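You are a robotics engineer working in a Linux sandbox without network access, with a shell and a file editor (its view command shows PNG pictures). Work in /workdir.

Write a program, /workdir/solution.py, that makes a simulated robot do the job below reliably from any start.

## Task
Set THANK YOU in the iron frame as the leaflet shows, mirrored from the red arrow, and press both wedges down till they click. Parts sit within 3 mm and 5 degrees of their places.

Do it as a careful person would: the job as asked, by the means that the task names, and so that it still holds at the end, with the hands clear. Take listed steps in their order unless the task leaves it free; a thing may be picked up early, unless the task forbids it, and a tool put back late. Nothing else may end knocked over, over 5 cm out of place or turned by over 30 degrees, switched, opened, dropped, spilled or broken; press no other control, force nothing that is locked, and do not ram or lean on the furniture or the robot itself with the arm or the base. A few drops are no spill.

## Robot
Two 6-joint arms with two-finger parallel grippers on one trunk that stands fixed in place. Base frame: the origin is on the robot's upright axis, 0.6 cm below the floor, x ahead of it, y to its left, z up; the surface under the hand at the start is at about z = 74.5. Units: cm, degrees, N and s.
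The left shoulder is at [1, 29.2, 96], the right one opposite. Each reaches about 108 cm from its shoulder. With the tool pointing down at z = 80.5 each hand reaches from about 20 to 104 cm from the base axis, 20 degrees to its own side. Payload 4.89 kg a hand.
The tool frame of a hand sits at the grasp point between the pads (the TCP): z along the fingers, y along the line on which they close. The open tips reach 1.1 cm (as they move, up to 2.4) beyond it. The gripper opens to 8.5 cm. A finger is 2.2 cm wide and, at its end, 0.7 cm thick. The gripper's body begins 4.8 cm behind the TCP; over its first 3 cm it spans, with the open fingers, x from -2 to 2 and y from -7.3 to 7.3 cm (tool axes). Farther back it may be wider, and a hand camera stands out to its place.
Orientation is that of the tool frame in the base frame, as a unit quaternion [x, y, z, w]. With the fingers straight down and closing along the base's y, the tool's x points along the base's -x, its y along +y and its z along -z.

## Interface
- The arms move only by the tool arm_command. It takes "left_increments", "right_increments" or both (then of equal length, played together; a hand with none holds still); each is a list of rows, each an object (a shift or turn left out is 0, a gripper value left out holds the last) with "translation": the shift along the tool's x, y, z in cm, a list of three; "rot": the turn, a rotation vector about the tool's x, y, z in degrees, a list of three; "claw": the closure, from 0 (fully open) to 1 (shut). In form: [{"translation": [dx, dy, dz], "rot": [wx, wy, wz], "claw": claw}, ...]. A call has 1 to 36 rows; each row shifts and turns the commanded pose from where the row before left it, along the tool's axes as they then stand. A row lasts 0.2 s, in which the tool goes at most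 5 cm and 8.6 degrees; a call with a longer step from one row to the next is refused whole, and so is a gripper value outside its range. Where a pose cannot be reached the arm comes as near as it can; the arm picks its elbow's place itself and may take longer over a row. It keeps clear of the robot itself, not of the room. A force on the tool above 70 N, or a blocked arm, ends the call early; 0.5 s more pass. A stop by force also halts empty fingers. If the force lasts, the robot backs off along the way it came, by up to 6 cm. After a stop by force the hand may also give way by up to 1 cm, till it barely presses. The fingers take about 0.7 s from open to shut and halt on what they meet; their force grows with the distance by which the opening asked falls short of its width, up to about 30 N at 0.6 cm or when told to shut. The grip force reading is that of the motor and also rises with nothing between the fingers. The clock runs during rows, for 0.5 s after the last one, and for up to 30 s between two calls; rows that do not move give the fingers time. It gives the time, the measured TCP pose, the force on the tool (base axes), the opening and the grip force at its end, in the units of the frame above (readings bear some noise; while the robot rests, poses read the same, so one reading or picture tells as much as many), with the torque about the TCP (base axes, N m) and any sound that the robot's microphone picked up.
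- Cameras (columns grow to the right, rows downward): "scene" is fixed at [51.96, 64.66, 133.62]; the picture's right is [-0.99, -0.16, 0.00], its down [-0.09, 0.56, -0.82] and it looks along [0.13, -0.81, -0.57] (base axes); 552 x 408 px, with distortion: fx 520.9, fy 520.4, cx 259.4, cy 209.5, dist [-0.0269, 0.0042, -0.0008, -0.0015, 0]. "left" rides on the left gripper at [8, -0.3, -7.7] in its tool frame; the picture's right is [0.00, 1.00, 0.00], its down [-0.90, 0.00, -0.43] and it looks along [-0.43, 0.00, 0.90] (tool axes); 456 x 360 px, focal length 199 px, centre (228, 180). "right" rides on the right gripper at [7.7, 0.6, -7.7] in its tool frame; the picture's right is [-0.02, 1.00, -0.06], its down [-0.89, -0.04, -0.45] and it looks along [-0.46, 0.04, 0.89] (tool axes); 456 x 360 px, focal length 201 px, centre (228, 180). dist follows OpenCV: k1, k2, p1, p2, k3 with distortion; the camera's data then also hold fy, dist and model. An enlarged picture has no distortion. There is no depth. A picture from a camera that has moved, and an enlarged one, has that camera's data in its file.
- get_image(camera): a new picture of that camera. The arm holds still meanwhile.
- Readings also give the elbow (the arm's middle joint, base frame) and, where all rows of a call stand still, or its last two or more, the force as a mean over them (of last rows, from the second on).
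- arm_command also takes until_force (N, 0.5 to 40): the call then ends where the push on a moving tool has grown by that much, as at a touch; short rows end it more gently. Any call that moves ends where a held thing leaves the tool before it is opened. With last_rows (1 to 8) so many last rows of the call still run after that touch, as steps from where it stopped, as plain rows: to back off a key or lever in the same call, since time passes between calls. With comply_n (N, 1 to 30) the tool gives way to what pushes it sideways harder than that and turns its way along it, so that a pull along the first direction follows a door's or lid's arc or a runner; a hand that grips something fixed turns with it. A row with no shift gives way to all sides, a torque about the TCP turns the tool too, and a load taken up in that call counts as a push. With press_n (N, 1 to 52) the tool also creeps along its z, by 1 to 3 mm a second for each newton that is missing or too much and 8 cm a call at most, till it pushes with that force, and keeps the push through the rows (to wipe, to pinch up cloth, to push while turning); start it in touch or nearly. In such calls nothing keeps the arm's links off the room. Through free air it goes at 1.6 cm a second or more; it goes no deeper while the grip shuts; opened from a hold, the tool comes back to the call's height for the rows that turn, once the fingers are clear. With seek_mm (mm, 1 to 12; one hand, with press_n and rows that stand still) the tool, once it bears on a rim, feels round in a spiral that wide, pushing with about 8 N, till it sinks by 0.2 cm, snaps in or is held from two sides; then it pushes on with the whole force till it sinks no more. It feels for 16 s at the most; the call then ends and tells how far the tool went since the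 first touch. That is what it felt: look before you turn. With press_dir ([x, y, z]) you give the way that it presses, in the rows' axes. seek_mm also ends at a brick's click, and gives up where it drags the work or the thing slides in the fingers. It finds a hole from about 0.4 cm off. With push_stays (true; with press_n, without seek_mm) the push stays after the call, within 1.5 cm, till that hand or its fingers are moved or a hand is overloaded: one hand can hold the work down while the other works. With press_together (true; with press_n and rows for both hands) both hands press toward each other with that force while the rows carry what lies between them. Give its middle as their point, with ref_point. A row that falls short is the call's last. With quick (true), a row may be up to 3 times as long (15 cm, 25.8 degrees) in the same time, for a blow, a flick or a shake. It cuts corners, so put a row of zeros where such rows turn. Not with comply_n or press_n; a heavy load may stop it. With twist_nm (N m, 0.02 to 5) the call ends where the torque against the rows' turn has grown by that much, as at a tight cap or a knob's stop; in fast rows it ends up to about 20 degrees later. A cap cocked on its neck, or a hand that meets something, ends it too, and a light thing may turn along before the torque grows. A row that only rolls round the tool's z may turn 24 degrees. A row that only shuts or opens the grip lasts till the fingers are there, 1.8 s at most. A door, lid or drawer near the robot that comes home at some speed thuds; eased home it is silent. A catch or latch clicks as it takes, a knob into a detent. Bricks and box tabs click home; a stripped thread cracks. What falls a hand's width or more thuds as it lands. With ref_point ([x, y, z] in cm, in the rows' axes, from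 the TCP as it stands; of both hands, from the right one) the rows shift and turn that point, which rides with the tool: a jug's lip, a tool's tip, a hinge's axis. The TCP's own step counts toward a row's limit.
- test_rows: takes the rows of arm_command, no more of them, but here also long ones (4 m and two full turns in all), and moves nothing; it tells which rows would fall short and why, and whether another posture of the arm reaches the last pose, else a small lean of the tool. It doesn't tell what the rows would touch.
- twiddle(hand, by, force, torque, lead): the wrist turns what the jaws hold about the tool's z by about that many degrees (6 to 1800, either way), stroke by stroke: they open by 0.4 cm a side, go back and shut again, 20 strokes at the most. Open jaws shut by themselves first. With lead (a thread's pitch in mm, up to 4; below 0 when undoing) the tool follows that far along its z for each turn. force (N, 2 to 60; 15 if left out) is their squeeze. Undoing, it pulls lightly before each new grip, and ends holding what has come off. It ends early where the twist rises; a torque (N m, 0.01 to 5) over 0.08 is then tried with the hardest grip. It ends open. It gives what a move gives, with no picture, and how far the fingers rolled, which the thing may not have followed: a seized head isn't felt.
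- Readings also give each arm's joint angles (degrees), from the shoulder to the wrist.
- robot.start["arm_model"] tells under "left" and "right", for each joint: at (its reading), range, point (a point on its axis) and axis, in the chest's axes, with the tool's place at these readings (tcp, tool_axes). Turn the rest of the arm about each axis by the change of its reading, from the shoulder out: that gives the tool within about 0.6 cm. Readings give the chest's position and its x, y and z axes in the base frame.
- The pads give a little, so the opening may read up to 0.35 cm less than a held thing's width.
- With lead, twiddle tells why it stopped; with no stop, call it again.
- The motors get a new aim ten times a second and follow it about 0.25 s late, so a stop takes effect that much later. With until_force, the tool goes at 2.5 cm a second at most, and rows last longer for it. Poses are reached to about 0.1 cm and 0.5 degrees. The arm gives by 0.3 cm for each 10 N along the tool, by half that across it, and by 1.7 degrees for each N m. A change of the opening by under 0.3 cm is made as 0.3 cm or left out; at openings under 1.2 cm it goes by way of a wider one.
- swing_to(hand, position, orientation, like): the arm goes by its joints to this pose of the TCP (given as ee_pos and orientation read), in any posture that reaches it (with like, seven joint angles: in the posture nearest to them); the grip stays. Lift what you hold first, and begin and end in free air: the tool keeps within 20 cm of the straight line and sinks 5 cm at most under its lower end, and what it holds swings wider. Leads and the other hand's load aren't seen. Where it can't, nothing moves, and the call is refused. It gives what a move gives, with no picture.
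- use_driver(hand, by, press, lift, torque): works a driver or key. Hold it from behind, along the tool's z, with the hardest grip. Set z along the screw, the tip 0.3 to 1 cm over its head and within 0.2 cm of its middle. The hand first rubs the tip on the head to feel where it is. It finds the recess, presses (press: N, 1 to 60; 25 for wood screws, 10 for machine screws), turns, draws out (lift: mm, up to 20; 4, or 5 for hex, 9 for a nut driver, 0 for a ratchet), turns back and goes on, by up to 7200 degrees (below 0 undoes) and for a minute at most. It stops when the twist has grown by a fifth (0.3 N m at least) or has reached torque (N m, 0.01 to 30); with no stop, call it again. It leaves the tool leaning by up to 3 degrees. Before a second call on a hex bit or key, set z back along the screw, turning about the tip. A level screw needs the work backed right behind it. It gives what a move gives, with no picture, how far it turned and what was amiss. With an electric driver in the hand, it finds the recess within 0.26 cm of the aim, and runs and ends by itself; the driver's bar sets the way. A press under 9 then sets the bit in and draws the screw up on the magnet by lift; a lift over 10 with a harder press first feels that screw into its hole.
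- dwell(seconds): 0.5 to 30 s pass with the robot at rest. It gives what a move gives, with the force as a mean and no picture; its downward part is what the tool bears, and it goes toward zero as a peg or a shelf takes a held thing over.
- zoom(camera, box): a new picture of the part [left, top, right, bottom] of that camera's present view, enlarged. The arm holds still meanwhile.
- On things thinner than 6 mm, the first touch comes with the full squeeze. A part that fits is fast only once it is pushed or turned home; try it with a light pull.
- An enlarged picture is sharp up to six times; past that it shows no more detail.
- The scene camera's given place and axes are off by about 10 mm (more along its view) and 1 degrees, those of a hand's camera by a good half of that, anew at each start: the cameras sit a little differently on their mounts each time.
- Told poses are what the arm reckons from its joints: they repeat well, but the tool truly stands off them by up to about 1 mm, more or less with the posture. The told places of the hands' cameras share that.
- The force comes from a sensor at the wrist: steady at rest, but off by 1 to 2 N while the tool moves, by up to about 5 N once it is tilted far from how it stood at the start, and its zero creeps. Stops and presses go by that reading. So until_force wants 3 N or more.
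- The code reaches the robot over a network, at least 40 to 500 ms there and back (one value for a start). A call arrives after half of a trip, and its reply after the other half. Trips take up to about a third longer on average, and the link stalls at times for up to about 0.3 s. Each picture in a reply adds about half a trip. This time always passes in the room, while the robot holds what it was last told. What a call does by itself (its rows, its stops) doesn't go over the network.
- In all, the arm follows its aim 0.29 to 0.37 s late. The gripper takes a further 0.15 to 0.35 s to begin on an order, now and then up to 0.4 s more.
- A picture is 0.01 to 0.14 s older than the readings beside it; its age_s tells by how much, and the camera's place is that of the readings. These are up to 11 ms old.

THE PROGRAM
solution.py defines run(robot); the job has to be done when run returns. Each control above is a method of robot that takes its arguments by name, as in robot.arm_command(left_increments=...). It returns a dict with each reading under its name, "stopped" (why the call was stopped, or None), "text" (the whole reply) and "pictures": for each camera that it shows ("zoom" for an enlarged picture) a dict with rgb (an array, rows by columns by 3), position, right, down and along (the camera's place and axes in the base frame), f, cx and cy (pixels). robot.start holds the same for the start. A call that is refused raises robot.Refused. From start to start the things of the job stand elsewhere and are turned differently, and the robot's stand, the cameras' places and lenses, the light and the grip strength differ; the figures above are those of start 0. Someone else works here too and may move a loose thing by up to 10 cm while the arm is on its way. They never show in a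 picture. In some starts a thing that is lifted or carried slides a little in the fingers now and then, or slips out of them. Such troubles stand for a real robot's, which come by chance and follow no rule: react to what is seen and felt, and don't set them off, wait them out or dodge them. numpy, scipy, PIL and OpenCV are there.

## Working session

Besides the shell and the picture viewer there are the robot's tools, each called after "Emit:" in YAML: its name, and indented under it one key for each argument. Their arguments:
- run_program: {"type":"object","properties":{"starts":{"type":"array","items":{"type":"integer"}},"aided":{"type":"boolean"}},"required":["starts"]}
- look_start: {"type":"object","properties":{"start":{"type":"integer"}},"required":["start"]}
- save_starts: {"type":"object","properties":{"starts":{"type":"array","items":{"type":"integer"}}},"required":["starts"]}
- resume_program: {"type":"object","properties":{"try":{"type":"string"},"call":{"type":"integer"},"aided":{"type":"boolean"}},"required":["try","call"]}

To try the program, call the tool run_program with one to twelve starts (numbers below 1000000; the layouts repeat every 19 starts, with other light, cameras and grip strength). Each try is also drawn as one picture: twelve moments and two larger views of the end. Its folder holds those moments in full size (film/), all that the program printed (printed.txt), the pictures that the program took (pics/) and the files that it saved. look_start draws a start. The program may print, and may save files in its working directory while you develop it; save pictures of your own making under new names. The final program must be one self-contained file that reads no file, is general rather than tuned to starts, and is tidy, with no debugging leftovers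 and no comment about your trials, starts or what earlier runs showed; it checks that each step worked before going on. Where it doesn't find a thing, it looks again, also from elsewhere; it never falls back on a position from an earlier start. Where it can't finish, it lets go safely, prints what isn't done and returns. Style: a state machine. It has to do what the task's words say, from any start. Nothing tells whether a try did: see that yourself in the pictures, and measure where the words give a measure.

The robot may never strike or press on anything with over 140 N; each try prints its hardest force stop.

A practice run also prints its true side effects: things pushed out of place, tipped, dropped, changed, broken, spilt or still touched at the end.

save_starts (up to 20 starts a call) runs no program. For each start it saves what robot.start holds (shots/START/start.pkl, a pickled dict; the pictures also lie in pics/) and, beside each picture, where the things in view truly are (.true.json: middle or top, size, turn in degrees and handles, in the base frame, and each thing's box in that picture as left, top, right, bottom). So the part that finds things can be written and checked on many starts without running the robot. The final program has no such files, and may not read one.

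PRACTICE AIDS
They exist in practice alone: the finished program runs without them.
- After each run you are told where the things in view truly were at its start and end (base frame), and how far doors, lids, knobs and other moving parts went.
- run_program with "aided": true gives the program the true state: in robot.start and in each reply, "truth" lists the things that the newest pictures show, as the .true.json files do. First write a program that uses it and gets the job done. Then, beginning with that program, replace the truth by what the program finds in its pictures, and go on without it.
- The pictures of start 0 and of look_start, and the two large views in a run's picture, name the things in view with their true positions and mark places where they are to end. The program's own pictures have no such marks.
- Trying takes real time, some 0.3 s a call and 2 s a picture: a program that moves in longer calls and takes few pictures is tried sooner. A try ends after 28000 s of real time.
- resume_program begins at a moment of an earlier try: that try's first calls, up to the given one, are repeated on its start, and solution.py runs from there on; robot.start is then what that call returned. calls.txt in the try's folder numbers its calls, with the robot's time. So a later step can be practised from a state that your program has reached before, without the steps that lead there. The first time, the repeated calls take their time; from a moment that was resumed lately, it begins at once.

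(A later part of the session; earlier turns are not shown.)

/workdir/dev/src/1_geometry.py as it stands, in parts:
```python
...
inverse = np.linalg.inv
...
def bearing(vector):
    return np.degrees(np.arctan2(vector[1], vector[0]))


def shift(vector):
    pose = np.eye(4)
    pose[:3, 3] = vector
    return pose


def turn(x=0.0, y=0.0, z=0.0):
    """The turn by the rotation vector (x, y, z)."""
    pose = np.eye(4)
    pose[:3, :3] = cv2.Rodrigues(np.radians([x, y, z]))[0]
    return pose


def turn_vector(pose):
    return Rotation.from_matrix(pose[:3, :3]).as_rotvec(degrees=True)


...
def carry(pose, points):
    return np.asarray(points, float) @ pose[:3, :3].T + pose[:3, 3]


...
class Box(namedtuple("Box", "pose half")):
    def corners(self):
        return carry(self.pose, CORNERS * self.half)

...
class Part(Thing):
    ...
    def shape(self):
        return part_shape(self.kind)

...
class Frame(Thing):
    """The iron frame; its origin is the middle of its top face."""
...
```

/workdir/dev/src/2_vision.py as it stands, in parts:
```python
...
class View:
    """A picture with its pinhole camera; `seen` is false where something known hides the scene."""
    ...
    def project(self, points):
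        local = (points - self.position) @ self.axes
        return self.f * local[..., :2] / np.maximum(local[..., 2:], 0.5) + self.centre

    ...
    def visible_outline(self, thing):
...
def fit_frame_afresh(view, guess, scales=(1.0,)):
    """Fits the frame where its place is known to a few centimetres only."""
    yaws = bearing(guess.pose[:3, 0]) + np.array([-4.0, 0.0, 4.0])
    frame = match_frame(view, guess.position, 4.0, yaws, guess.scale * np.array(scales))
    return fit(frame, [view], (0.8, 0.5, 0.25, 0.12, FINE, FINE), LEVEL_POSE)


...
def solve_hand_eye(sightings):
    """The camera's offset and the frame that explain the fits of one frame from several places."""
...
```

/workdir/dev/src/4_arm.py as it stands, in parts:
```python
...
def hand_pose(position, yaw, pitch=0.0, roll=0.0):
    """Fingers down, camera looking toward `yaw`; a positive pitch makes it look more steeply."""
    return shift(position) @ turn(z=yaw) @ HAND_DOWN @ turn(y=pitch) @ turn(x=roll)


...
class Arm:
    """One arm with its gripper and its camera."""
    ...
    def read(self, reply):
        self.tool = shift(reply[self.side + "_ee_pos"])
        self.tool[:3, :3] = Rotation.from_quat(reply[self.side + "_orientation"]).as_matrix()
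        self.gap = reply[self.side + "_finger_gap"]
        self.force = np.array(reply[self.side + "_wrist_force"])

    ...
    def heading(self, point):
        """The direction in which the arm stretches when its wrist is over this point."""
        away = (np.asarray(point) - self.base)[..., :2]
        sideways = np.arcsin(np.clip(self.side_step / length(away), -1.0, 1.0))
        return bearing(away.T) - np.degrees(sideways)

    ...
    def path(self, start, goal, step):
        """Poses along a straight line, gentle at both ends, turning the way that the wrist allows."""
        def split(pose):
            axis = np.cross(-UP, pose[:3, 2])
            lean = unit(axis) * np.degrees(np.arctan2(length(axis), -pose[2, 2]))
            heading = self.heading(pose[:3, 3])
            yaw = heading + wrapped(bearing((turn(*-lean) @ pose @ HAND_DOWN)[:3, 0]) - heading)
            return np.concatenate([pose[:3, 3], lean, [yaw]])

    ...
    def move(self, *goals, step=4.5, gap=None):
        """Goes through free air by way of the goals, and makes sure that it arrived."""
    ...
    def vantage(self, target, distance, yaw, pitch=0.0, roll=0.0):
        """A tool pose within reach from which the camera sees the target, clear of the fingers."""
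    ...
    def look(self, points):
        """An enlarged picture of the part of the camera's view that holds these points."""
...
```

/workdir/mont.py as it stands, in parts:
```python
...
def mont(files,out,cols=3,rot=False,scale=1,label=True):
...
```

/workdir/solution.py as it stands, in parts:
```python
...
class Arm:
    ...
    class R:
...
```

```bash
cd /workdir && cat dev/src/2_vision.py
```

```text
# ------------------------------------------------------------------------------------------------
# Vision

FINE = 0.0  # a search for edges within two pixels only


class View:
    """A picture with its pinhole camera; `seen` is false where something known hides the scene."""

    def __init__(self, rgb, pose, f, centre, white, seen=None):
        self.rgb, self.pose, self.f, self.centre, self.white = rgb, pose, f, np.array(centre), white
        self.position, self.axes = pose[:3, 3], pose[:3, :3]
        self.seen = np.ones(rgb.shape[:2], np.uint8) if seen is None else seen

    def project(self, points):
        local = (points - self.position) @ self.axes
        return self.f * local[..., :2] / np.maximum(local[..., 2:], 0.5) + self.centre

    def density(self, points):
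        """Pixels to the centimetre at these points."""
        return self.f / np.maximum((points - self.position) @ self.axes[:, 2], 0.5)

    def at_level(self, pixels, z):
        """Where the rays through these pixels reach the height z."""
        rays = at_height((np.atleast_2d(pixels) - self.centre) / self.f, 1.0) @ self.axes.T
        return self.position + rays * (z - self.position[2]) / rays[:, 2:]

    def without(self, bodies):
        """The view less what the convex hulls of these sets of points cover."""
        seen = self.seen.copy()
        for points in bodies:
            fill(seen, [hull(self.project(points))], 0)
        return View(self.rgb, self.pose, self.f, self.centre, self.white, seen)

    def facing(self, plane, half, density):
        """The view resampled to look squarely at a rectangle about the origin of the pose `plane`."""
        pose = placed(plane @ turn(x=180), self.position)
        local = carry(inverse(pose), plane[:3, 3])
        size = np.round(2 * density * np.asarray(half)).astype(int)
        f, centre = density * local[2], (size - 1) / 2 - density * local[:2]
        own, new = (np.array([[k, 0, c[0]], [0, k, c[1]], [0, 0, 1]]) for k, c in
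                    ((self.f, self.centre), (f, centre)))
        warp = own @ self.axes.T @ pose[:3, :3] @ inverse(new)
        blurred = cv2.GaussianBlur(self.rgb, (0, 0), max(0.3, 0.3 * self.density(plane[:3, 3]) / density))
        rgb, seen = (cv2.warpPerspective(image, warp, tuple(size), flags=cv2.INTER_LINEAR | cv2.WARP_INVERSE_MAP)
                     for image in (blurred, self.seen))
        return View(rgb, pose, f, centre, self.white, seen)

    @staticmethod
    def pick(image, pixels, interpolation=cv2.INTER_NEAREST):
        grid = pixels.reshape(len(pixels), -1, 2).astype(np.float32)
        return cv2.remap(image, grid, None, interpolation).reshape(pixels.shape[:-1] + image.shape[2:])

    @cached_property
    def layers(self):
        """Per pixel: how much it looks like wood or brass, how much like the board, its log lightness."""
        red, green, blue = cv2.split(np.log(self.rgb / self.white.astype(np.float32) + 6.0))
        yellow = np.clip((np.minimum(green - blue, 0.7 * (red - blue)) - 0.08) / 0.2, 0, 1)
        glare = np.clip((self.rgb[..., 1] - 225.0) / 20.0, 0, 1)
        yellow = np.maximum(yellow, 0.7 * glare)
        board = np.clip((green - red - 0.05) / 0.12, 0, 1) * (1 - yellow)
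        return cv2.merge([yellow, board, (red + green + blue) / 3])

    def find_edges(self, points, normals, rises, reach):
        """How far along the normals (cm) the picture's edges lie, and which of them were found."""
        density = self.density(points)
        span = np.ceil(max(2.0, reach * np.median(density)))
        stride = max(0.5, span / 16)
        steps = np.arange(-span - 2 * stride, span + 2.1 * stride, stride)
        lines = self.project(points)[:, None] + normals[:, None] * steps[:, None]
        rows = np.arange(len(points))
        if reach == FINE:
            profile = self.pick(self.rgb, lines, cv2.INTER_LINEAR)
            contrast = length(profile[:, 4:] - profile[:, :-4]) / 9.0
        else:
            profile = self.pick(self.layers, lines, cv2.INTER_LINEAR)[rows, :, np.minimum(rises, LIGHT)]
            contrast = (profile[:, 4:] - profile[:, :-4]) / 0.1
        seen = self.pick(self.seen, lines)
        contrast = contrast * seen[:, 4:] * seen[:, :-4]
        steps = steps[2:-2]
        best = np.clip((contrast * (1 - 0.4 * np.abs(steps) / span)).argmax(axis=1), 1, len(steps) - 2)
        before, peak, after = (contrast[rows, best + side] for side in (-1, 0, 1))
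        between = 0.5 * (before - after) / np.minimum(before - 2 * peak + after, -1e-6)
        found = (peak > 1.0) & (np.abs(between) < 2.0) & ((rises != PLAIN) | (reach == FINE))
        return (steps[best] + stride * between) / density, found

    def visible_outline(self, thing):
        points, normals, rises = thing.outline(self)
        if len(points) == 0:
            return points, normals, rises
        across = self.project(points)[:, None] + normals[:, None] * np.array([[-3.0], [3.0]])
        keep = self.pick(self.seen, across).all(axis=1)
        return points[keep], normals[keep], rises[keep]


# How far a fit may move a model: x, y, z (cm), turns about them (radians), log scale.
ANY_POSE = np.array([1.0, 1.0, 1.0, 0.4, 0.4, 0.4, 1e-6])
ANY_POSE_AND_SIZE = np.array([1.0, 1.0, 1.0, 0.4, 0.4, 0.4, 0.1])
LEVEL_POSE = np.array([2.0, 2.0, 3.0, 0.02, 0.02, 0.2, 1e-6])
SLID_POSE = np.array([1.0, 1.0, 0.01, 1e-6, 1e-6, 0.1, 1e-6])


def fit(thing, views, reaches, freedom):
    """Pulls the model's outline onto the edges in the views, looking as far as each reach in turn."""
    total = np.zeros(7)
    for reach in reaches:
        slopes, misses, tolerances, expected = [], [], [], 0
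        for view in views:
            points, normals, rises = view.visible_outline(thing)
            if len(points) == 0:
                continue
            expected += len(points)
            miss, found = view.find_edges(points, normals, rises, reach)
            points, normals = points[found], normals[found]
            rays = (view.project(points) - view.centre) / view.f
            push = np.column_stack([normals, -(normals * rays).sum(axis=1)]) @ view.axes.T
            arms = points - thing.position
            slopes.append(np.column_stack([push, np.cross(arms, push), (arms * push).sum(axis=1)]))
            misses.append(miss[found])
            tolerances.append(np.maximum(0.03, 1.2 / view.density(points)))
        if sum(map(len, misses)) < 25:
            return type(thing)(thing.kind, thing.pose, thing.scale)
        slopes, misses, tolerances = np.vstack(slopes), np.concatenate(misses), np.concatenate(tolerances)
        noise = np.maximum(reach, tolerances)
        step = np.zeros(7)
        for softness in (1.0, 0.5, 0.3, 0.3):
            weights = 1 / (1 + ((misses - slopes @ step) / (softness * noise)) ** 2) / (2 * noise) ** 2
            step = np.linalg.solve(slopes.T @ (slopes * weights[:, None]) + np.diag(freedom ** -2),
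                                   slopes.T @ (misses * weights) - total / freedom ** 2)
        total += step
        pose = placed(turn(*np.degrees(step[3:6])) @ thing.pose, thing.position + step[:3])
        thing = thing.moved(pose, thing.scale * np.exp(step[6]))
        thing.quality = np.count_nonzero(np.abs(misses - slopes @ step) < tolerances) / expected
    return thing


def match_frame(view, centre, reach, yaws, scales):
    """The likeliest frame within `reach` of `centre`: iron with light channels, and green around it."""
    density, size = 3.0, 15.0
    flat = view.facing(shift(centre), np.add(reach, (size, size)), density)
    small = view.facing(shift(centre), (size, size), density)
    board = np.where(flat.seen, flat.layers[..., GREEN], 0.4).astype(np.float32)
    light = flat.layers[..., LIGHT].copy()

    def contrast(image, high, low):
        return cv2.matchTemplate(image, (high / high.sum() - low / low.sum()).astype(np.float32), cv2.TM_CCORR)

    best = None
    for yaw, scale in itertools.product(yaws, scales):
        frame = Frame("frame", shift(centre) @ turn(z=yaw), scale)
        labels = frame.paint(small)
        around = ndimage.binary_dilation(labels, iterations=4) & (labels == 0)
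        scores = (contrast(board, around, labels == 1)
                  + 0.3 * np.tanh(contrast(light, labels == 2, labels == 1)))
        _, score, _, (column, row) = cv2.minMaxLoc(scores)
        if best is None or score > best.quality:
            offset = np.array([column - (scores.shape[1] - 1) / 2, (scores.shape[0] - 1) / 2 - row, 0]) / density
            best = Frame("frame", shift(offset) @ frame.pose, scale, score)
    return best


def fit_frame_afresh(view, guess, scales=(1.0,)):
    """Fits the frame where its place is known to a few centimetres only."""
    yaws = bearing(guess.pose[:3, 0]) + np.array([-4.0, 0.0, 4.0])
    frame = match_frame(view, guess.position, 4.0, yaws, guess.scale * np.array(scales))
    return fit(frame, [view], (0.8, 0.5, 0.25, 0.12, FINE, FINE), LEVEL_POSE)


def turned_to_arrow(view, frame):
    """The frame, turned so that its model's arrow lies on the red one; None if there is none."""
    options = [frame, frame.moved(frame.pose @ turn(z=180))]
    patch = ARROW + at_height(SQUARE * 0.12, 0.0)
    colours = [view.pick(view.rgb, view.project(option.world(patch))).mean(axis=0) + 6.0 for option in options]
    redness = [np.log(red / green) for red, green, _ in colours]
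    return options[int(np.argmax(redness))] if abs(redness[0] - redness[1]) > 0.12 else None


def iron_colour(view, frame):
    """The colour cast that the grey frame has in this view."""
    grey = ndimage.binary_erosion(frame.paint(view) * view.seen, iterations=3) & (view.rgb.max(axis=2) < 240)
    colour = view.rgb[grey].mean(axis=0)
    return colour / colour.mean()


def solve_hand_eye(sightings):
    """The camera's offset and the frame that explain the fits of one frame from several places."""
    marks = at_height(np.vstack([SQUARE * FRAME_HALF, SQUARE * FRAME_HALF / 2]), 0.0)
    first = sightings[0][1]

    def unpack(x):
        pose = shift(first.position + x[6:9]) @ turn(z=bearing(first.pose[:3, 0]) + x[9])
        return shift(x[:3]) @ turn(*x[3:6]), first.moved(pose, x[10])

    def misses(x):
        offset, frame = unpack(x)
        points = frame.world(marks)
        return np.array([(view.project(carry(view.pose @ inverse(view.pose @ offset), points))
                          - view.project(seen.world(marks))) / view.density(seen.position)
                         for view, seen in sightings])

    solution = least_squares(lambda x: np.append(misses(x), 0.02 * x[:6]), np.append(np.zeros(10), first.scale),
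                             loss="soft_l1", f_scale=0.02)
    return (*unpack(solution.x), length(misses(solution.x)).mean(axis=1))
```

```bash
cd /workdir && cat dev/src/4_arm.py && cat dev/collect.py && cat mont.py
```

```text
# ------------------------------------------------------------------------------------------------
# The arms

FULL_GAP = 8.5
HAND_DOWN = turn(y=180)


class Setback(Exception):
    """A step did not work; the state machine gets the hand clear and tries again."""


def hand_pose(position, yaw, pitch=0.0, roll=0.0):
    """Fingers down, camera looking toward `yaw`; a positive pitch makes it look more steeply."""
    return shift(position) @ turn(z=yaw) @ HAND_DOWN @ turn(y=pitch) @ turn(x=roll)


def tip_reach(gap):
    """How far the fingertips reach beyond the TCP at this opening."""
    return np.interp(gap, (0.0, 1.7, 3.4, 4.25, 5.4, 6.45, 7.5, 8.5), (2.38, 2.39, 2.28, 2.18, 1.99, 1.76, 1.45, 1.07))


def finger_bodies(gap):
    """Convex sets of points, in the tool's axes, that cover the pads, the fingers and the palm."""
    tip, inner = tip_reach(gap), gap / 2

    def section(half_width, near, far, z):
        return [(x, y, z) for x in (-half_width, half_width) for y in (near, far)]

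    finger = [section(1.15, inner + 0.02, inner + 0.8, tip) + section(1.15, inner + 0.02, inner + 0.8, tip - 3.8),
              section(0.85, inner + 0.5, inner + 1.4, tip - 0.6) + section(1.0, inner + 0.5, inner + 1.9, tip - 3.8),
              section(1.7, inner, inner + 3.9, tip - 4.2) + section(2.1, 0.7, inner + 4.5, -5.5)]
    bodies = [np.array(points) * (1, side, 1) for points in finger for side in (1, -1)]
    return bodies + [np.array(section(2.1, -4.0, 4.0, -4.8) + section(2.1, -4.0, 4.0, -7.0))]


class Arm:
    """One arm with its gripper and its camera."""

    def __init__(self, robot, side):
        self.robot, self.side = robot, side
        self.read(robot.start)
        self.aim = self.tool
        picture = robot.start["pictures"][side]
        self.lens = picture["f"], np.array([picture["cx"], picture["cy"]]), np.array(picture["rgb"].shape[1::-1])
        self.mount = inverse(self.tool) @ self.told_pose(picture)
        self.offset = np.eye(4)
        self.white = np.ones(3)
        model = robot.start["arm_model"][side]
        points, axis = np.array(model["point"]), np.array(model["axis"][1])
        self.base = points[0] + robot.start["chest position"]
        links = np.diff(points[[1, 3, 4]], axis=0)
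        self.upper_arm, self.forearm = length(links - np.outer(links @ axis, axis))
        self.side_step = (points[6] - points[0]) @ axis
        self.wrist_link = abs((points[6] - points[4]) @ model["axis"][5])
        self.hand_length = abs((model["tcp"] - points[4]) @ model["axis"][6])

    def read(self, reply):
        self.tool = shift(reply[self.side + "_ee_pos"])
        self.tool[:3, :3] = Rotation.from_quat(reply[self.side + "_orientation"]).as_matrix()
        self.gap = reply[self.side + "_finger_gap"]
        self.force = np.array(reply[self.side + "_wrist_force"])

    @property
    def position(self):
        return self.tool[:3, 3]

    def heading(self, point):
        """The direction in which the arm stretches when its wrist is over this point."""
        away = (np.asarray(point) - self.base)[..., :2]
        sideways = np.arcsin(np.clip(self.side_step / length(away), -1.0, 1.0))
        return bearing(away.T) - np.degrees(sideways)

    def posture(self, tools):
        """For an array of tool poses: the stretch left over (below 0: out of reach), and both wrist joints."""
        along = tools[:, :3, 2]
        wrist = tools[:, :3, 3] - self.hand_length * along
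        heading = np.radians(self.heading(wrist))
        across = np.column_stack([-np.sin(heading), np.cos(heading), np.zeros(len(tools))])
        link = unit(np.cross(along, across))
        joint = wrist - self.wrist_link * link - self.side_step * across
        stretch = length(joint - self.base)
        possible = ((-(tools[:, :3, 0] * link).sum(axis=1) > np.cos(np.radians(165)))
                    & (np.abs((along * across).sum(axis=1)) < 0.95)
                    & (length((wrist - self.base)[:, :2]) > 27.0))
        return np.where(possible, self.upper_arm + self.forearm - 0.5 - stretch, -1.0), wrist, joint

    def reaches(self, tool, spare=0.0):
        return self.posture(tool[None])[0][0] > spare

    def path(self, start, goal, step):
        """Poses along a straight line, gentle at both ends, turning the way that the wrist allows."""
        def split(pose):
            axis = np.cross(-UP, pose[:3, 2])
            lean = unit(axis) * np.degrees(np.arctan2(length(axis), -pose[2, 2]))
            heading = self.heading(pose[:3, 3])
            yaw = heading + wrapped(bearing((turn(*-lean) @ pose @ HAND_DOWN)[:3, 0]) - heading)
            return np.concatenate([pose[:3, 3], lean, [yaw]])

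        first = split(start)
        change = split(goal) - first
        steps = max(length(change[:3]) / step, (length(change[3:6]) + abs(change[6])) / 8.3)
        shares = np.ones(max(1, int(np.ceil(steps))))
        if steps > 1:
            shares = np.concatenate([[0.5], shares[1:], [0.5]])
        states = first + np.outer(np.cumsum(shares) / shares.sum(), change)
        return [shift(state[:3]) @ turn(*state[3:6]) @ turn(z=state[6]) @ HAND_DOWN for state in states]

    def command(self, poses, claw=None, **options):
        """One call that leads the commanded pose through `poses`."""
        rows = []
        for before, after in zip([self.aim] + poses, poses):
            change = inverse(before) @ after
            rows.append({"translation": change[:3, 3].round(4).tolist(), "rot": turn_vector(change).round(4).tolist()})
        if claw is not None:
            rows[0]["claw"] = claw
        try:
            reply = self.robot.arm_command(**{self.side + "_increments": rows}, **options)
        except self.robot.Refused as refusal:
            raise Setback(f"a move was refused: {refusal}")
        self.read(reply)
        if not reply["stopped"]:
            self.aim = poses[-1]
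        elif "row's line" in reply["stopped"]:
            way = unit(poses[-1][:3, 3] - self.aim[:3, 3])
            self.aim = shift(way * (way @ (self.position - self.aim[:3, 3]))) @ self.aim
        else:
            self.aim = self.tool
        return reply

    def move(self, *goals, step=4.5, gap=None):
        """Goes through free air by way of the goals, and makes sure that it arrived."""
        claw = None if gap is None else float(np.clip(1 - gap / FULL_GAP, 0.0, 1.0))
        for _ in range(3):
            poses = [self.aim]
            for goal in goals:
                poses += self.path(poses[-1], goal, step)
            poses = poses[1:] + [goals[-1]]
            for first in range(0, len(poses), 36):
                stopped = self.command(poses[first:first + 36], claw)["stopped"]
                if stopped:
                    raise Setback(stopped)
            error = inverse(self.tool) @ goals[-1]
            if length(error[:3, 3]) < 0.3 and length(turn_vector(error)) < 1.2:
                return
            self.aim, goals = self.tool, goals[-1:]
        raise Setback(f"the {self.side} hand does not get to its pose")

    def feel(self, way, force, step=0.15):
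        """Shifts the hand by `way` until it touches something; tells whether it did."""
        count = int(np.clip(np.ceil(length(way) / step), 1, 36))
        poses = [shift(way * (index + 1) / count) @ self.aim for index in range(count)]
        return bool(self.command(poses, until_force=force)["stopped"])

    def open_to(self, gap):
        self.command([self.aim], claw=float(np.clip(1 - gap / FULL_GAP, 0.0, 1.0)))

    @staticmethod
    def told_pose(picture):
        pose = shift(picture["position"])
        axes = np.column_stack([picture["right"], picture["down"], picture["along"]])
        pose[:3, :3] = Rotation.from_matrix(axes).as_matrix()
        return pose

    def vantage(self, target, distance, yaw, pitch=0.0, roll=0.0):
        """A tool pose within reach from which the camera sees the target, clear of the fingers."""
        tool = hand_pose(np.zeros(3), self.heading(target) + yaw, pitch, roll)
        tool = placed(tool, target - carry(tool @ self.mount, unit(np.array([0.0, -0.12, 1.0])) * distance))
        inward = np.append(unit((self.base - tool[:3, 3])[:2]), 0.0)
        for way in sorted(range(-20, 30), key=abs):
            if self.reaches(shift(inward * way) @ tool, 1.5):
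                return shift(inward * way) @ tool
        return None

    def look(self, points):
        """An enlarged picture of the part of the camera's view that holds these points."""
        f, centre, size = self.lens
        local = carry(inverse(self.tool @ self.mount @ self.offset), points)
        pixels = f * local[:, :2] / np.maximum(local[:, 2:], 1.0) + centre
        low = np.clip(np.floor(pixels.min(axis=0)), 0, size - 24)
        high = np.clip(np.ceil(pixels.max(axis=0)), low + 24, size)
        try:
            picture = self.robot.zoom(camera=self.side, box=[int(v) for v in (*low, *high)])["pictures"]["zoom"]
        except self.robot.Refused as refusal:
            raise Setback(f"a picture was refused: {refusal}")
        told = self.told_pose(picture)
        self.tool = told @ inverse(self.mount)
        rgb = cv2.GaussianBlur(picture["rgb"].astype(np.float32), (0, 0), 0.8)
        view = View(rgb, told @ self.offset, picture["f"], (picture["cx"] - 0.5, picture["cy"] - 0.5), self.white)
        return view.without(carry(self.tool, body) for body in finger_bodies(self.gap))

import pickle,time
def run(robot):
    np.set_printoptions(suppress=True,linewidth=200,precision=2)
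    truth={}
    class R:
        Refused=robot.Refused; start=robot.start
        def __getattr__(s,n):
            def f(**k):
                r=getattr(robot,n)(**k); s.last=r
                return r
            return f
    rb=R()
    arms={k:Arm(rb,k) for k in('left','right')}
    def park(a):
        out=np.sign(a.base[1]); p=a.base+carry(turn(z=out*30),[38,0,12]); a.move(hand_pose(p,a.heading(p)))
    out={'cal':[], 'scan':[], 'leaf':[]}
    def pack(v,a): 
        p=rb.last['pictures']['zoom']
        return dict(rgb=p['rgb'],pose=v.pose,f=v.f,centre=v.centre,white=v.white,seen=np.packbits(v.seen),side=a.side,truth=rb.last.get('truth'))
    park(arms['left']); frame=None
    for a,y in((arms['right'],-12),(arms['left'],12)):
        a.move(hand_pose([48,y,113],0,5))
        v=a.look(Box(shift([65,y,76]),(30,55,0)).corners()); out['look']=pack(v,a)
        t=time.time(); g=match_frame(v,np.array([65,y,76.5]),(25,42),range(0,180,6),(1,)); print('match',round(g.quality,2),end=' ')
        tool=a.vantage(g.position,30,0,5)
        a.move(tool); v=a.look(Box(g.pose,(13.5,10,0)).corners()); f=fit_frame_afresh(v,g,(.9,.95,1,1.05,1.1)); print('fit',round(f.quality,2))
        if f.quality>.4: frame=turned_to_arrow(v,f)
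        if frame: break
        park(a)
    for a in sorted(arms.values(),key=lambda b:b is not a):
        S=[];W=[]
        for d,yaw,pitch,roll in[(44,0,-10,0),(21,0,-10,0),(25,-45,5,20),(33,-95,0,0),(22,0,22,0),(21,95,0,0),(36,45,5,-20)]:
            tool=a.vantage(frame.position,d,yaw,pitch,roll)
            if tool is None: print('none'); continue
            a.move(tool); p0=a.position; v=a.look(Box(frame.pose,(12.5,8.5,0)).corners()); print('d%.0f'%(100*length(a.position-p0)),end=' '); f=fit_frame_afresh(v,frame); out['cal'].append(pack(v,a)); print(round(f.quality,2),end=' ')
            if f.quality>.4: S.append((v,f)); W.append(iron_colour(v,f))
        a.offset,frame,err=solve_hand_eye(S); a.white=np.median(W,0)
        print(a.side,a.offset[:3,3],turn_vector(a.offset),frame.position,round(bearing(frame.pose[:3,0]),2),round(frame.scale*19.5,2),(err*10),a.white)
        out['frame']=(frame.pose,frame.scale)
        for x in((-27,0) if a.side=='left' else (27,)):
            c=carry(frame.pose,[x,0,-.5]); b=min(arms.values(),key=lambda b:length(b.base-c)) if length(a.base-c)>85 else a
            if b is not a: park(a)
            st=[];T={}
            for yaw in(-35,35):
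                tool=b.vantage(c,38,wrapped(bearing(frame.pose[:3,1])-b.heading(c))+yaw,-8); b.move(tool)
                v=b.look(Box(placed(frame.pose,c),(19,22,0)).corners()); d={'over':pack(v,b),'parts':{}}
                if not T: T={i:t for i,t in enumerate(rb.last['truth']) if ('block' in t['name'] or 'wedge' in t['name']) and abs(carry(inverse(frame.pose),t['centre'])[0]-x)<=13.5}
                for i,t in T.items(): d['parts'][i]=pack(b.look(Box(shift(t['centre']),(4.5,4.5,0)).corners()),b)
                if x==0: out['leaf'].append(pack(b.look(Box(frame.pose@shift([0,23,8]),(30,6,9)).corners()),b))
                st.append(d)
            out['scan'].append((c,T,st))
            if x==0:
                for yaw in(-20,20):
                    c2=carry(frame.pose,[0,24,8]); tool=b.vantage(c2,42,wrapped(bearing(frame.pose[:3,1])-b.heading(c2))+yaw,-30); b.move(tool)
                    out['leaf'].append(pack(b.look(Box(frame.pose@shift([0,24,10])@turn(x=63),(32,18,0)).corners()),b))
            if b is not a: park(b)
        park(a)
    print([ (t['centre'],t['size'],t['yaw'],t['foot_top_z']) for t in out['cal'][0]['truth'] if 'frame' in t['name']])
    pickle.dump(out,open('data.pkl','wb'))
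import sys,cv2,numpy as np
def mont(files,out,cols=3,rot=False,scale=1,label=True):
    ims=[]
    for f in files:
        im=cv2.imread(f) if isinstance(f,str) else f
        if rot: im=im[::-1,::-1].copy()
        if scale!=1: im=cv2.resize(im,None,fx=scale,fy=scale,interpolation=cv2.INTER_CUBIC if scale>1 else cv2.INTER_AREA)
        if isinstance(f,str) and label: cv2.putText(im,f.split('/')[-1][:-4],(2,12),0,.45,(0,255,255),1)
        ims.append(im)
    h=max(i.shape[0] for i in ims); w=max(i.shape[1] for i in ims)
    rows=(len(ims)+cols-1)//cols
    M=np.zeros((rows*h,cols*w,3),np.uint8)
    for k,i in enumerate(ims): M[k//cols*h:k//cols*h+i.shape[0],k%cols*w:k%cols*w+i.shape[1]]=i
    cv2.imwrite(out,M)
if __name__=='__main__':
    mont(sys.argv[4:],sys.argv[1],int(sys.argv[2]),scale=abs(float(sys.argv[3])),rot=float(sys.argv[3])<0)
```

```bash
cd /workdir && cat > dev/lib.py <<'EOF'
import os
os.environ.setdefault('OMP_NUM_THREADS','1'); os.environ.setdefault('OPENBLAS_NUM_THREADS','1')
import glob,pickle,time,sys,json
sys.path.insert(0,'/workdir')
for _f in sorted(glob.glob('/workdir/dev/src/[0-9]*.py')):
    exec(compile(open(_f).read(),_f,'exec'))
from mont import mont
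np.set_printoptions(suppress=True,linewidth=200,precision=2)
def load(s):
    f=sorted(glob.glob(f'/workdir/runs/*_start{s}/data.pkl'))[-1]
    return pickle.load(open(f,'rb'))
def V(d):
    rgb=cv2.GaussianBlur(d['rgb'].astype(np.float32),(0,0),0.8)
    h,w=rgb.shape[:2]
    return View(rgb,d['pose'],d['f'],d['centre'],d['white'],np.unpackbits(d['seen'])[:h*w].reshape(h,w))
def bgr(v): return np.clip(v.rgb,0,255).astype(np.uint8)[...,::-1].copy()
def kind_of(t):
    n=t['name']
    if n.startswith('letter'): return n.split()[1].upper()
    if 'sprig' in n: return 'sprig'
    if 'wedge' in n: return 'wedge'
def draw(im,v,thing,col=(0,0,255),k=1):
    p,n,r=v.visible_outline(thing)
    for q in v.project(p) if len(p) else []:
        x,y=np.round((q+.5)*k-.5).astype(int)
        if 0<=x<im.shape[1] and 0<=y<im.shape[0]: im[y,x]=col
    return im
DS=[1,3,4,5,7,9,12,16,21,24]
EOF
cat > tmp/a.py <<'EOF'
exec(open('/workdir/dev/lib.py').read())
ims=[]
for s in (9,24):
    D=load(s)
    for d in D['cal']: ims.append(bgr(V(d)))
mont(ims,'/workdir/tmp/m.png',7,False,.5)
EOF
python3 tmp/a.py
```

```text
(no output)
```

View /workdir/tmp/m.png

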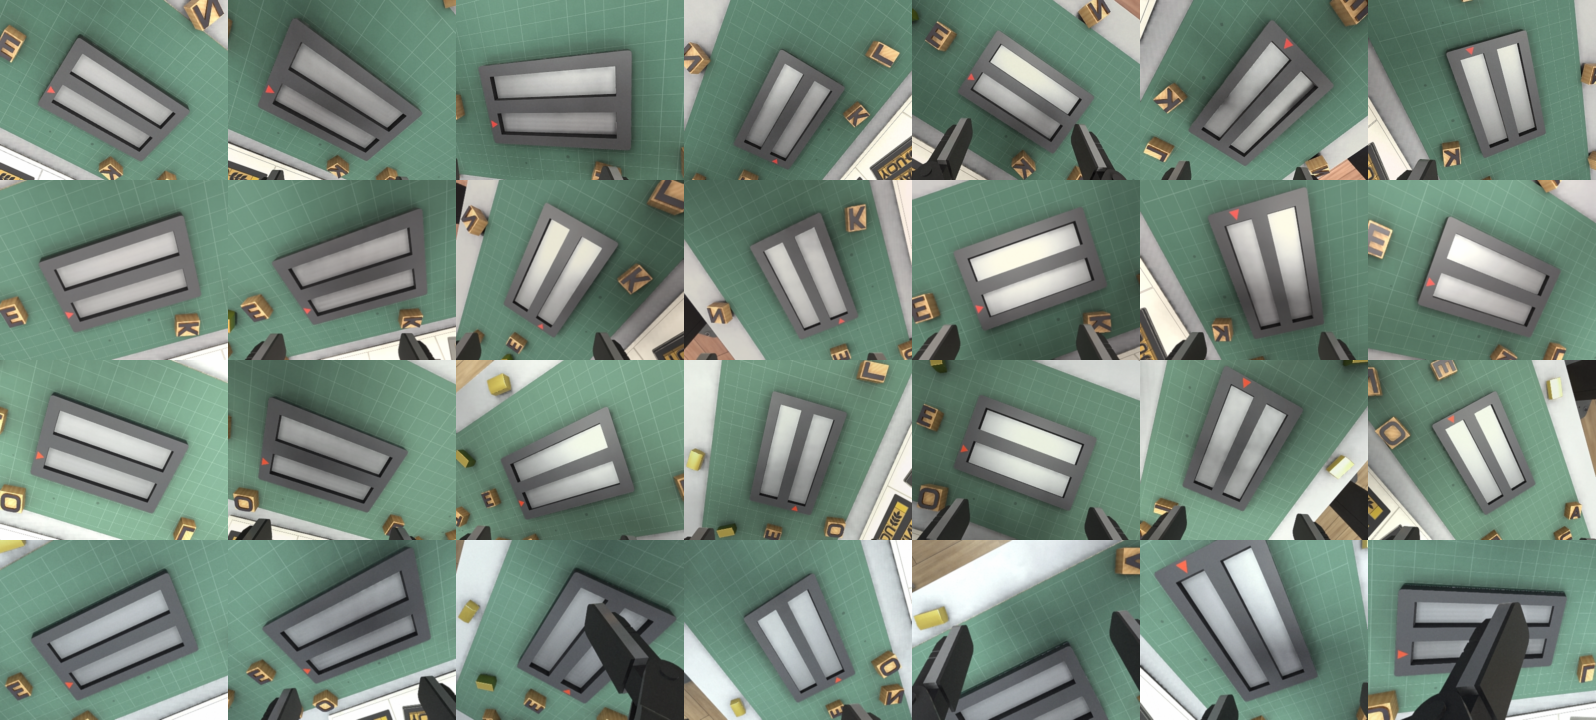

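```bash
cd /workdir && cat > tmp/a.py <<'EOF'
exec(open('/workdir/dev/lib.py').read())
out={}
for s in DS:
    D=load(s)
    fr=Frame('frame',*D['frame'])
    for side in('left','right'):
        S=[]
        for d in D['cal']:
            if d['side']!=side: continue
            v=V(d); f=fit_frame_afresh(v,fr)
            S.append((v,f))
        out[s,side]=[(View(np.zeros((2,2,3)),v.pose,v.f,v.centre,v.white),f) for v,f in S]
    T=[t for t in D['cal'][0]['truth'] if 'frame' in t['name']][0]
    out[s,'T']=T
pickle.dump(out,open('/workdir/tmp/cal.pkl','wb'))
EOF
time python3 tmp/a.py; cat > tmp/b.py <<'EOF'
exec(open('/workdir/dev/lib.py').read())
out=pickle.load(open('/workdir/tmp/cal.pkl','rb'))
for s in DS:
    T=out[s,'T']; print(s,T['centre'],T['size'],T['yaw'],T['foot_top_z'])
    for side in('left','right'):
        S=[x for x in out[s,side] if x[1].quality>.4]
        off,fr,err=solve_hand_eye(S)
        print(' ',side,fr.position,round(bearing(fr.pose[:3,0]),2),round(fr.scale*19.5,2),err*10,np.array([f.quality for v,f in S]))
EOF
python3 tmp/b.py; grep -h "^d\|^match" runs/008_start9/printed.txt runs/008_start24/printed.txt | cut -c1-120
```

```text
1 [76.2, 7.8, 75.4] [20.4, 12.8, 1.7] -76.0 [74.6, 76.3]
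  left [76.2   7.75 76.2 ] -76.24 20.4 [0.08 0.38 0.19 0.19 0.2  0.12 0.09] [0.99 0.92 0.95 0.98 0.94 0.92 0.94]
  right [76.25  7.8  76.41] -76.47 20.37 [0.14 0.13 0.13 0.1  0.37 0.12 2.06] [0.95 0.92 0.95 0.93 0.92 0.97 0.88]
3 [61.0, 13.1, 75.6] [18.4, 11.5, 1.5] -84.0 [74.8, 76.3]
  left [61.07 13.15 76.3 ] -84.63 18.41 [0.14 0.2  0.28 0.32 0.13 0.21 0.23] [0.97 0.96 0.94 0.98 0.95 0.94 0.87]
  right [61.06 13.08 76.25] -84.67 18.25 [0.19 0.14 0.08 0.29 0.31 0.16 1.35] [0.97 0.95 0.94 0.86 0.95 0.98 0.94]
4 [66.2, 4.9, 75.2] [18.7, 11.7, 1.5] -93.0 [74.5, 76.0]
  left [66.23  4.85 76.06] -93.61 18.75 [0.19 0.27 0.14 0.15 0.11 0.38] [0.93 0.99 0.92 0.96 0.94 0.96]
  right [66.27  4.91 75.88] -93.55 18.77 [0.11 0.11 0.07 0.1  0.14 0.32] [0.97 0.94 0.95 0.98 0.95 0.98]
5 [51.5, -39.8, 74.6] [19.0, 11.9, 1.6] -121.0 [73.8, 75.4]
  left [ 51.5  -39.75  75.36] -120.67 19.01 [0.1  0.15 0.15 0.14 0.22 0.14] [0.97 0.97 0.98 1.   0.9  0.85]
  right [ 51.48 -39.76  75.43] -120.31 19.35 [0.5  0.69 0.17 0.19 0.18 0.26] [0.98 0.93 0.94 0.97 1.   0.99]
7 [69.4, 3.9, 75.5] [20.7, 13.0, 1.7] -90.0 [74.6, 76.3]
  left [69.32  3.86 76.29] -89.71 20.75 [0.13 0.12 0.25 0.13 0.11 0.21 0.2 ] [0.98 0.87 0.97 0.99 0.98 0.95 0.93]
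  right [69.37  3.87 76.24] -89.63 20.75 [0.19 0.35 0.26 0.55 0.12 0.22 0.17] [0.99 0.91 0.9  0.96 0.99 0.99 0.96]
9 [62.4, 10.2, 75.6] [18.6, 11.6, 1.5] -88.0 [74.9, 76.4]
  left [62.29 10.22 76.39] -87.73 18.51 [0.39 0.15 0.15 0.16 0.33 0.33 2.05] [0.98 0.95 0.99 0.98 0.96 0.95 0.94]
  right [62.29 10.21 76.38] -88.14 18.33 [0.37 0.31 0.29 0.44 0.24 0.37 1.5 ] [0.97 0.98 0.88 0.93 0.99 1.   0.94]
12 [66.7, -19.9, 75.4] [18.6, 11.7, 1.5] -104.0 [74.6, 76.1]
  left [ 66.67 -19.81  76.23] -104.15 18.54 [0.11 0.46 1.66 0.23 0.15 0.42 0.27] [0.98 0.97 0.91 0.97 0.96 0.93 0.95]
  right [ 66.65 -19.89  76.16] -104.22 18.55 [0.13 0.22 0.48 0.23 0.19 0.24 0.69] [0.97 0.97 0.93 0.94 0.96 0.99 0.98]
16 [76.3, 15.8, 76.2] [19.8, 12.4, 1.6] -86.0 [75.4, 77.1]
  left [76.21 15.87 77.07] -86.67 19.64 [0.44 0.36 0.12 0.47 0.36 0.44 0.3 ] [0.94 0.92 0.99 0.93 0.94 0.88 0.92]
  right [76.25 15.97 77.01] -86.15 19.82 [0.78 0.23 0.32 0.3  0.15 0.33 0.76] [0.99 0.95 0.89 0.85 0.95 0.99 0.85]
21 [65.7, -2.4, 76.2] [19.8, 12.4, 1.6] -96.0 [75.4, 77.0]
  left [65.78 -2.28 77.06] -95.61 19.79 [0.13 0.11 0.18 0.15 0.33 0.12 0.35] [0.94 0.95 0.99 0.98 0.99 0.96 0.91]
  right [65.75 -2.27 77.02] -95.53 19.77 [0.15 0.25 0.1  0.12 0.19 0.15 0.37] [0.99 0.96 0.92 0.97 0.98 1.   0.94]
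24 [51.5, -39.8, 74.6] [19.0, 11.9, 1.6] -121.0 [73.8, 75.4]
  left [ 51.5  -39.79  75.52] -120.67 18.94 [0.23 0.87 2.54 0.96 0.46 0.39 0.47] [0.99 0.98 0.87 0.9  1.   0.97 0.91]
  right [ 51.52 -39.78  75.35] -121.8 18.97 [0.23 0.33 0.23 0.12 0.09 0.11 0.54] [0.98 0.97 0.95 0.91 0.94 0.97 0.93]
match 0.77 fit 0.99
d5 0.97 d2 0.98 d3 0.88 d2 0.94 d8 0.99 d6 1.0 d6 0.94 right [-0.13 -1.11 -0.09] [ 0.39 -0.43  0.39] [62.29 10.21 76.38]
d3 0.98 d3 0.95 d4 0.99 d4 0.98 d4 0.96 d4 0.96 d4 0.95 left [-0.35  0.42 -0.26] [0.13 0.11 0.17] [62.29 10.22 76.39] -8
match 0.79 fit 0.84
d3 0.98 d7 0.98 d3 0.96 d5 0.91 d7 0.94 d3 0.98 d4 0.94 right [-0.25  0.57 -0.56] [ 0.2  -0.04  0.94] [ 51.52 -39.78  75
d4 0.99 d3 0.98 d5 0.86 d4 0.9 d2 1.0 d0 0.97 d3 0.91 left [0.02 0.11 0.08] [-0.18  0.43 -0.14] [ 51.5  -39.79  75.52] -
real	0m6.369s
user	0m5.593s
sys	0m0.285s
```

```bash
cd /workdir && cat > dev/settle.py <<'EOF'

def run(robot):
    np.set_printoptions(suppress=True,linewidth=200,precision=2)
    arms={k:Arm(robot,k) for k in('left','right')}
    def park(a):
        out=np.sign(a.base[1]); p=a.base+carry(turn(z=out*30),[38,0,12]); a.move(hand_pose(p,a.heading(p)))
    park(arms['right']); a=arms['left']
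    T=[t for t in robot.start['truth'] if 'frame' in t['name']][0]
    frame=Frame('frame',shift([*T['centre'][:2],T['foot_top_z'][1]])@turn(z=T['yaw']),T['size'][0]/19.5)
    for d,yaw,pitch,roll in[(21,0,-10,0),(25,-45,5,20),(21,95,0,0),(36,45,5,-20),(36,25,5,-35),(36,45,5,-20)]:
        a.move(a.vantage(frame.position,d,yaw,pitch,roll)); R=[]; t0=a.tool
        for k in range(4):
            v=a.look(Box(frame.pose,(12.5,8.5,0)).corners()); f=fit_frame_afresh(v,frame); R.append((v,f))
            if k in(1,2): robot.dwell(seconds=.5)
        print((d,yaw,pitch,roll),R[-1][1].position)
        for v,f in R[:-1]:
            e=inverse(R[-1][0].pose)@v.pose; print('   told mm',e[:3,3]*10,'deg',turn_vector(e),'frame mm',(f.position-R[-1][1].position)*10)
EOF
cat dev/src/1_geometry.py dev/src/2_vision.py dev/src/4_arm.py dev/settle.py > solution.py
```

```text
(no output)
```

Emit:
run_program:
  starts: [9]
  aided: true

```text
start 9: the program ran to its end; ended at 55 s after 43 calls; force stops 0; side effects: none; picture: runs/009_start9/film.png
truly, at the start (base frame, cm): letter t block middle [54.4, -12.2, 76.0], turned 178.0 degrees; letter h block middle [51.0, -18.8, 76.0], turned 146.0 degrees; letter a block middle [53.2, 36.3, 76.0], turned 38.0 degrees; letter n block middle [45.6, 11.0, 75.6], turned 162.0 degrees; letter k block middle [72.4, 17.0, 76.0], turned 168.0 degrees; letter y block middle [45.4, 31.3, 75.6], turned -169.0 degrees; letter o block middle [69.7, -19.0, 76.0], turned -27.0 degrees; letter u block middle [76.2, -10.3, 76.0], turned -86.0 degrees; sprig block middle [56.2, 46.2, 75.7], turned -17.0 degrees; brass wedge middle [63.9, -12.0, 75.9], turned -129.0 degrees; brass wedge middle [76.7, -17.2, 75.9], turned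 63.0 degrees; letter e block middle [63.0, -5.7, 76.0], turned -90.0 degrees; letter l block middle [69.3, 26.4, 76.0], turned -83.0 degrees; iron type frame middle [62.4, 10.2, 75.6], turned -88.0 degrees; green project board middle [61.9, 10.2, 74.5], turned -88.0 degrees; greeting leaflet middle [88.9, 15.4, 87.4], turned -86.0 degrees
truly, at the end (base frame, cm): letter t block middle [54.4, -12.2, 76.0], turned 178.0 degrees; letter h block middle [51.0, -18.8, 76.0], turned 146.0 degrees; letter a block middle [53.2, 36.3, 76.0], turned 38.0 degrees; letter n block middle [45.6, 11.0, 75.6], turned 162.0 degrees; letter k block middle [72.4, 17.0, 76.0], turned 168.0 degrees; letter y block middle [45.4, 31.3, 75.6], turned -169.0 degrees; letter o block middle [69.7, -19.0, 76.0], turned -27.0 degrees; letter u block middle [76.2, -10.3, 76.0], turned -86.0 degrees; sprig block middle [56.2, 46.2, 75.7], turned -17.0 degrees; brass wedge middle [63.9, -12.0, 75.9], turned -129.0 degrees; brass wedge middle [76.7, -17.2, 75.9], turned 63.0 degrees; letter e block middle [63.0, -5.7, 76.0], turned -90.0 degrees; iron type frame middle [62.4, 10.2, 75.6], turned -88.0 degrees; green project board middle [61.9, 10.2, 74.5], turned -88.0 degrees; greeting leaflet middle [88.9, 15.4, 87.4], turned -86.0 degrees; letter l block middle [69.3, 26.4, 76.0], turned -83.0 degrees
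(21, 0, -10, 0) [62.26 10.55 75.81]
   told mm [ 0. -0.  0.] deg [-0.01 -0.01 -0.  ] frame mm [-0.07  0.01  0.03]
   told mm [ 0. -0.  0.] deg [-0.  0. -0.] frame mm [-0.02  0.02  0.03]
   told mm [ 0. -0.  0.] deg [-0.  0. -0.] frame mm [ 0.    0.01 -0.01]
(25, -45, 5, 20) [62.28 10.48 75.82]
   told mm [ 0.08  0.06 -0.01] deg [ 0.01 -0.01  0.  ] frame mm [ 0.02 -0.03 -0.02]
   told mm [-0.  0.  0.] deg [ 0. -0.  0.] frame mm [ 0.   -0.01 -0.01]
   told mm [-0.  0.  0.] deg [ 0. -0.  0.] frame mm [-0.01 -0.03 -0.01]
(21, 95, 0, 0) [61.96 10.08 75.86]
   told mm [ 0. -0.  0.] deg [ 0.    0.01 -0.01] frame mm [ 0.06 -0.   -0.  ]
   told mm [ 0. -0.  0.] deg [0. 0. 0.] frame mm [-0.01  0.    0.01]
   told mm [ 0. -0.  0.] deg [-0.  0. -0.] frame mm [ 0. -0. -0.]
(36, 45, 5, -20) [61.91 10.8  75.91]
   told mm [ 0. -0.  0.] deg [ 0.   -0.    0.01] frame mm [ 0.   -0.03 -0.1 ]
   told mm [-0.04 -0.03  0.09] deg [ 0. -0.  0.] frame mm [ 0.01  0.04 -0.11]
   told mm [ 0. -0.  0.] deg [ 0. -0.  0.] frame mm [ 0.01  0.05 -0.02]
(36, 25, 5, -35) [62.05 10.85 76.12]
   told mm [-0.06 -0.03  0.08] deg [0.   0.01 0.01] frame mm [ 0.03  0.05 -0.16]
   told mm [-0. -0.  0.] deg [-0. -0. -0.] frame mm [ 0.    0.02 -0.06]
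   told mm [-0. -0.  0.] deg [ 0. -0. -0.] frame mm [ 0.02  0.   -0.04]
(36, 45, 5, -20) [61.92 10.8  75.91]
   told mm [ 0.08 -0.06 -0.1 ] deg [ 0.   -0.01 -0.01] frame mm [-0.13  0.01  0.03]
   told mm [-0.  0.  0.] deg [0.   0.01 0.  ] frame mm [-0.01  0.04 -0.02]
   told mm [-0.  0.  0.] deg [-0.  0.  0.] frame mm [-0.   -0.01 -0.03]
```

```bash
cd /workdir && cat > tmp/a.py <<'EOF'
exec(open('/workdir/dev/lib.py').read())
ims=[]
for s in (1,12,16):
    D=load(s)
    for c,T,st in D['scan']:
        v=V(st[0]['over']); ims.append(bgr(v))
mont(ims,'/workdir/tmp/m.png',3,False,1)
EOF
python3 tmp/a.py
```

```text
(no output)
```

View /workdir/tmp/m.png

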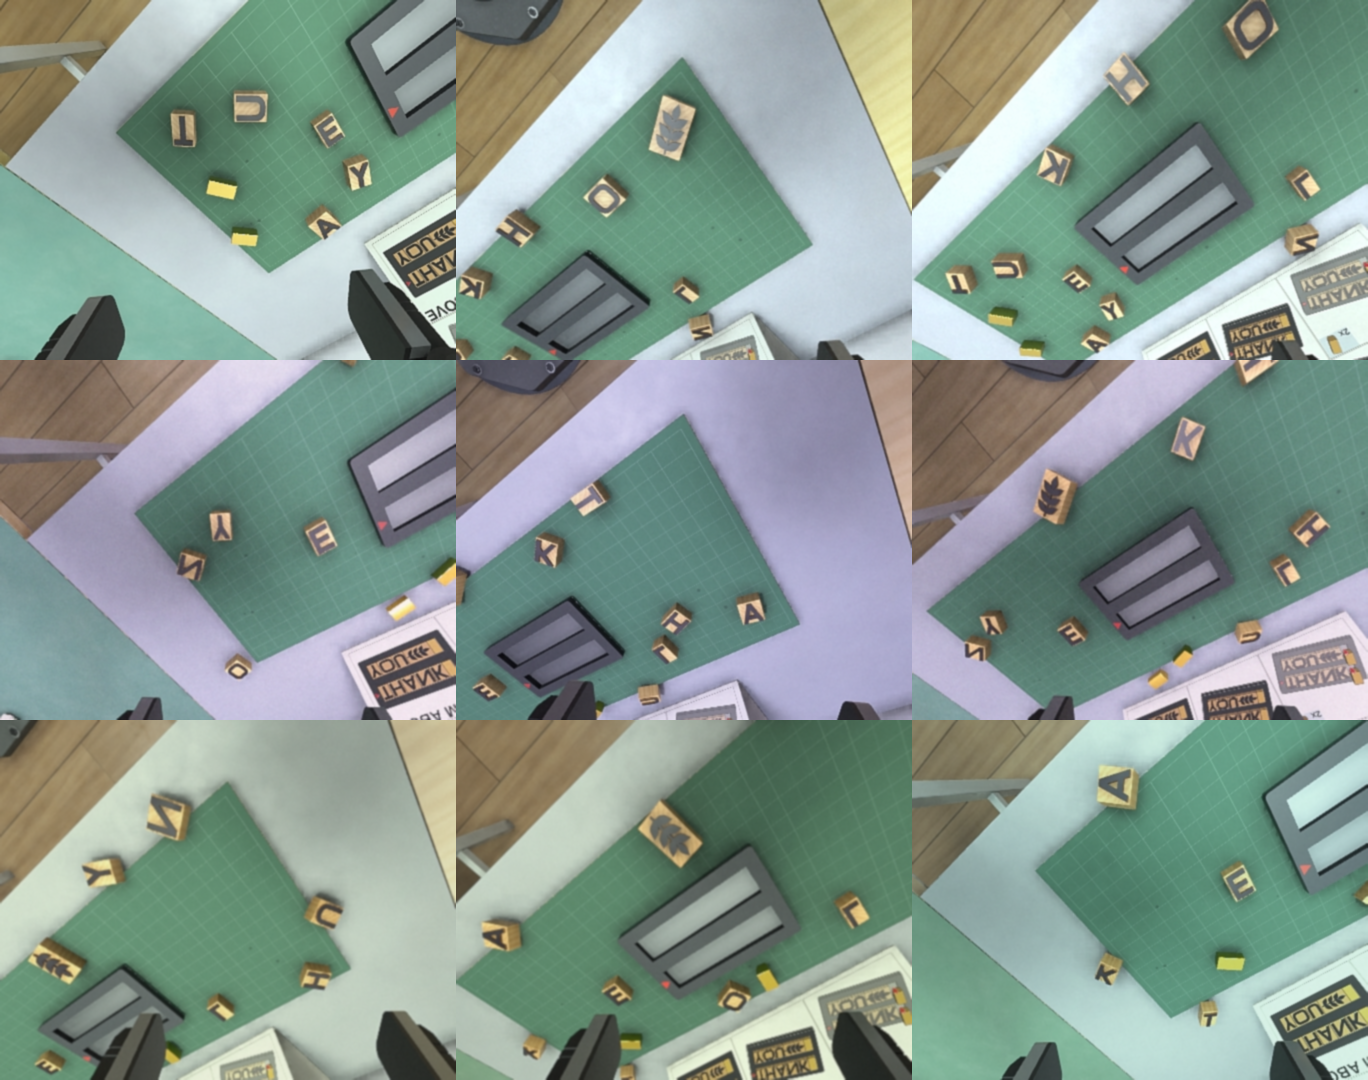

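```bash
cd /workdir && cat > tmp/a.py <<'EOF'
exec(open('/workdir/dev/lib.py').read())
rng=np.random.default_rng(int(sys.argv[1]))
ims=[]
for s in DS:
    D=load(s)
    L=[(T[i],d) for c,T,st in D['scan'] for x in st for i,d in x['parts'].items()]
    W=[x for x in L if 'wedge' in x[0]['name']]; B=[x for x in L if 'wedge' not in x[0]['name']]
    for t,d in [W[rng.integers(len(W))]]+[B[i] for i in rng.choice(len(B),2,False)]:
        v=V(d); l=v.layers
        ims+=[bgr(v),(np.dstack([0*l[...,0],l[...,1]*.6+l[...,0],l[...,0]])*255).clip(0,255).astype(np.uint8)]
mont(ims,'/workdir/tmp/m.png',10,False,.36)
EOF
python3 tmp/a.py 0
```

```text
(no output)
```

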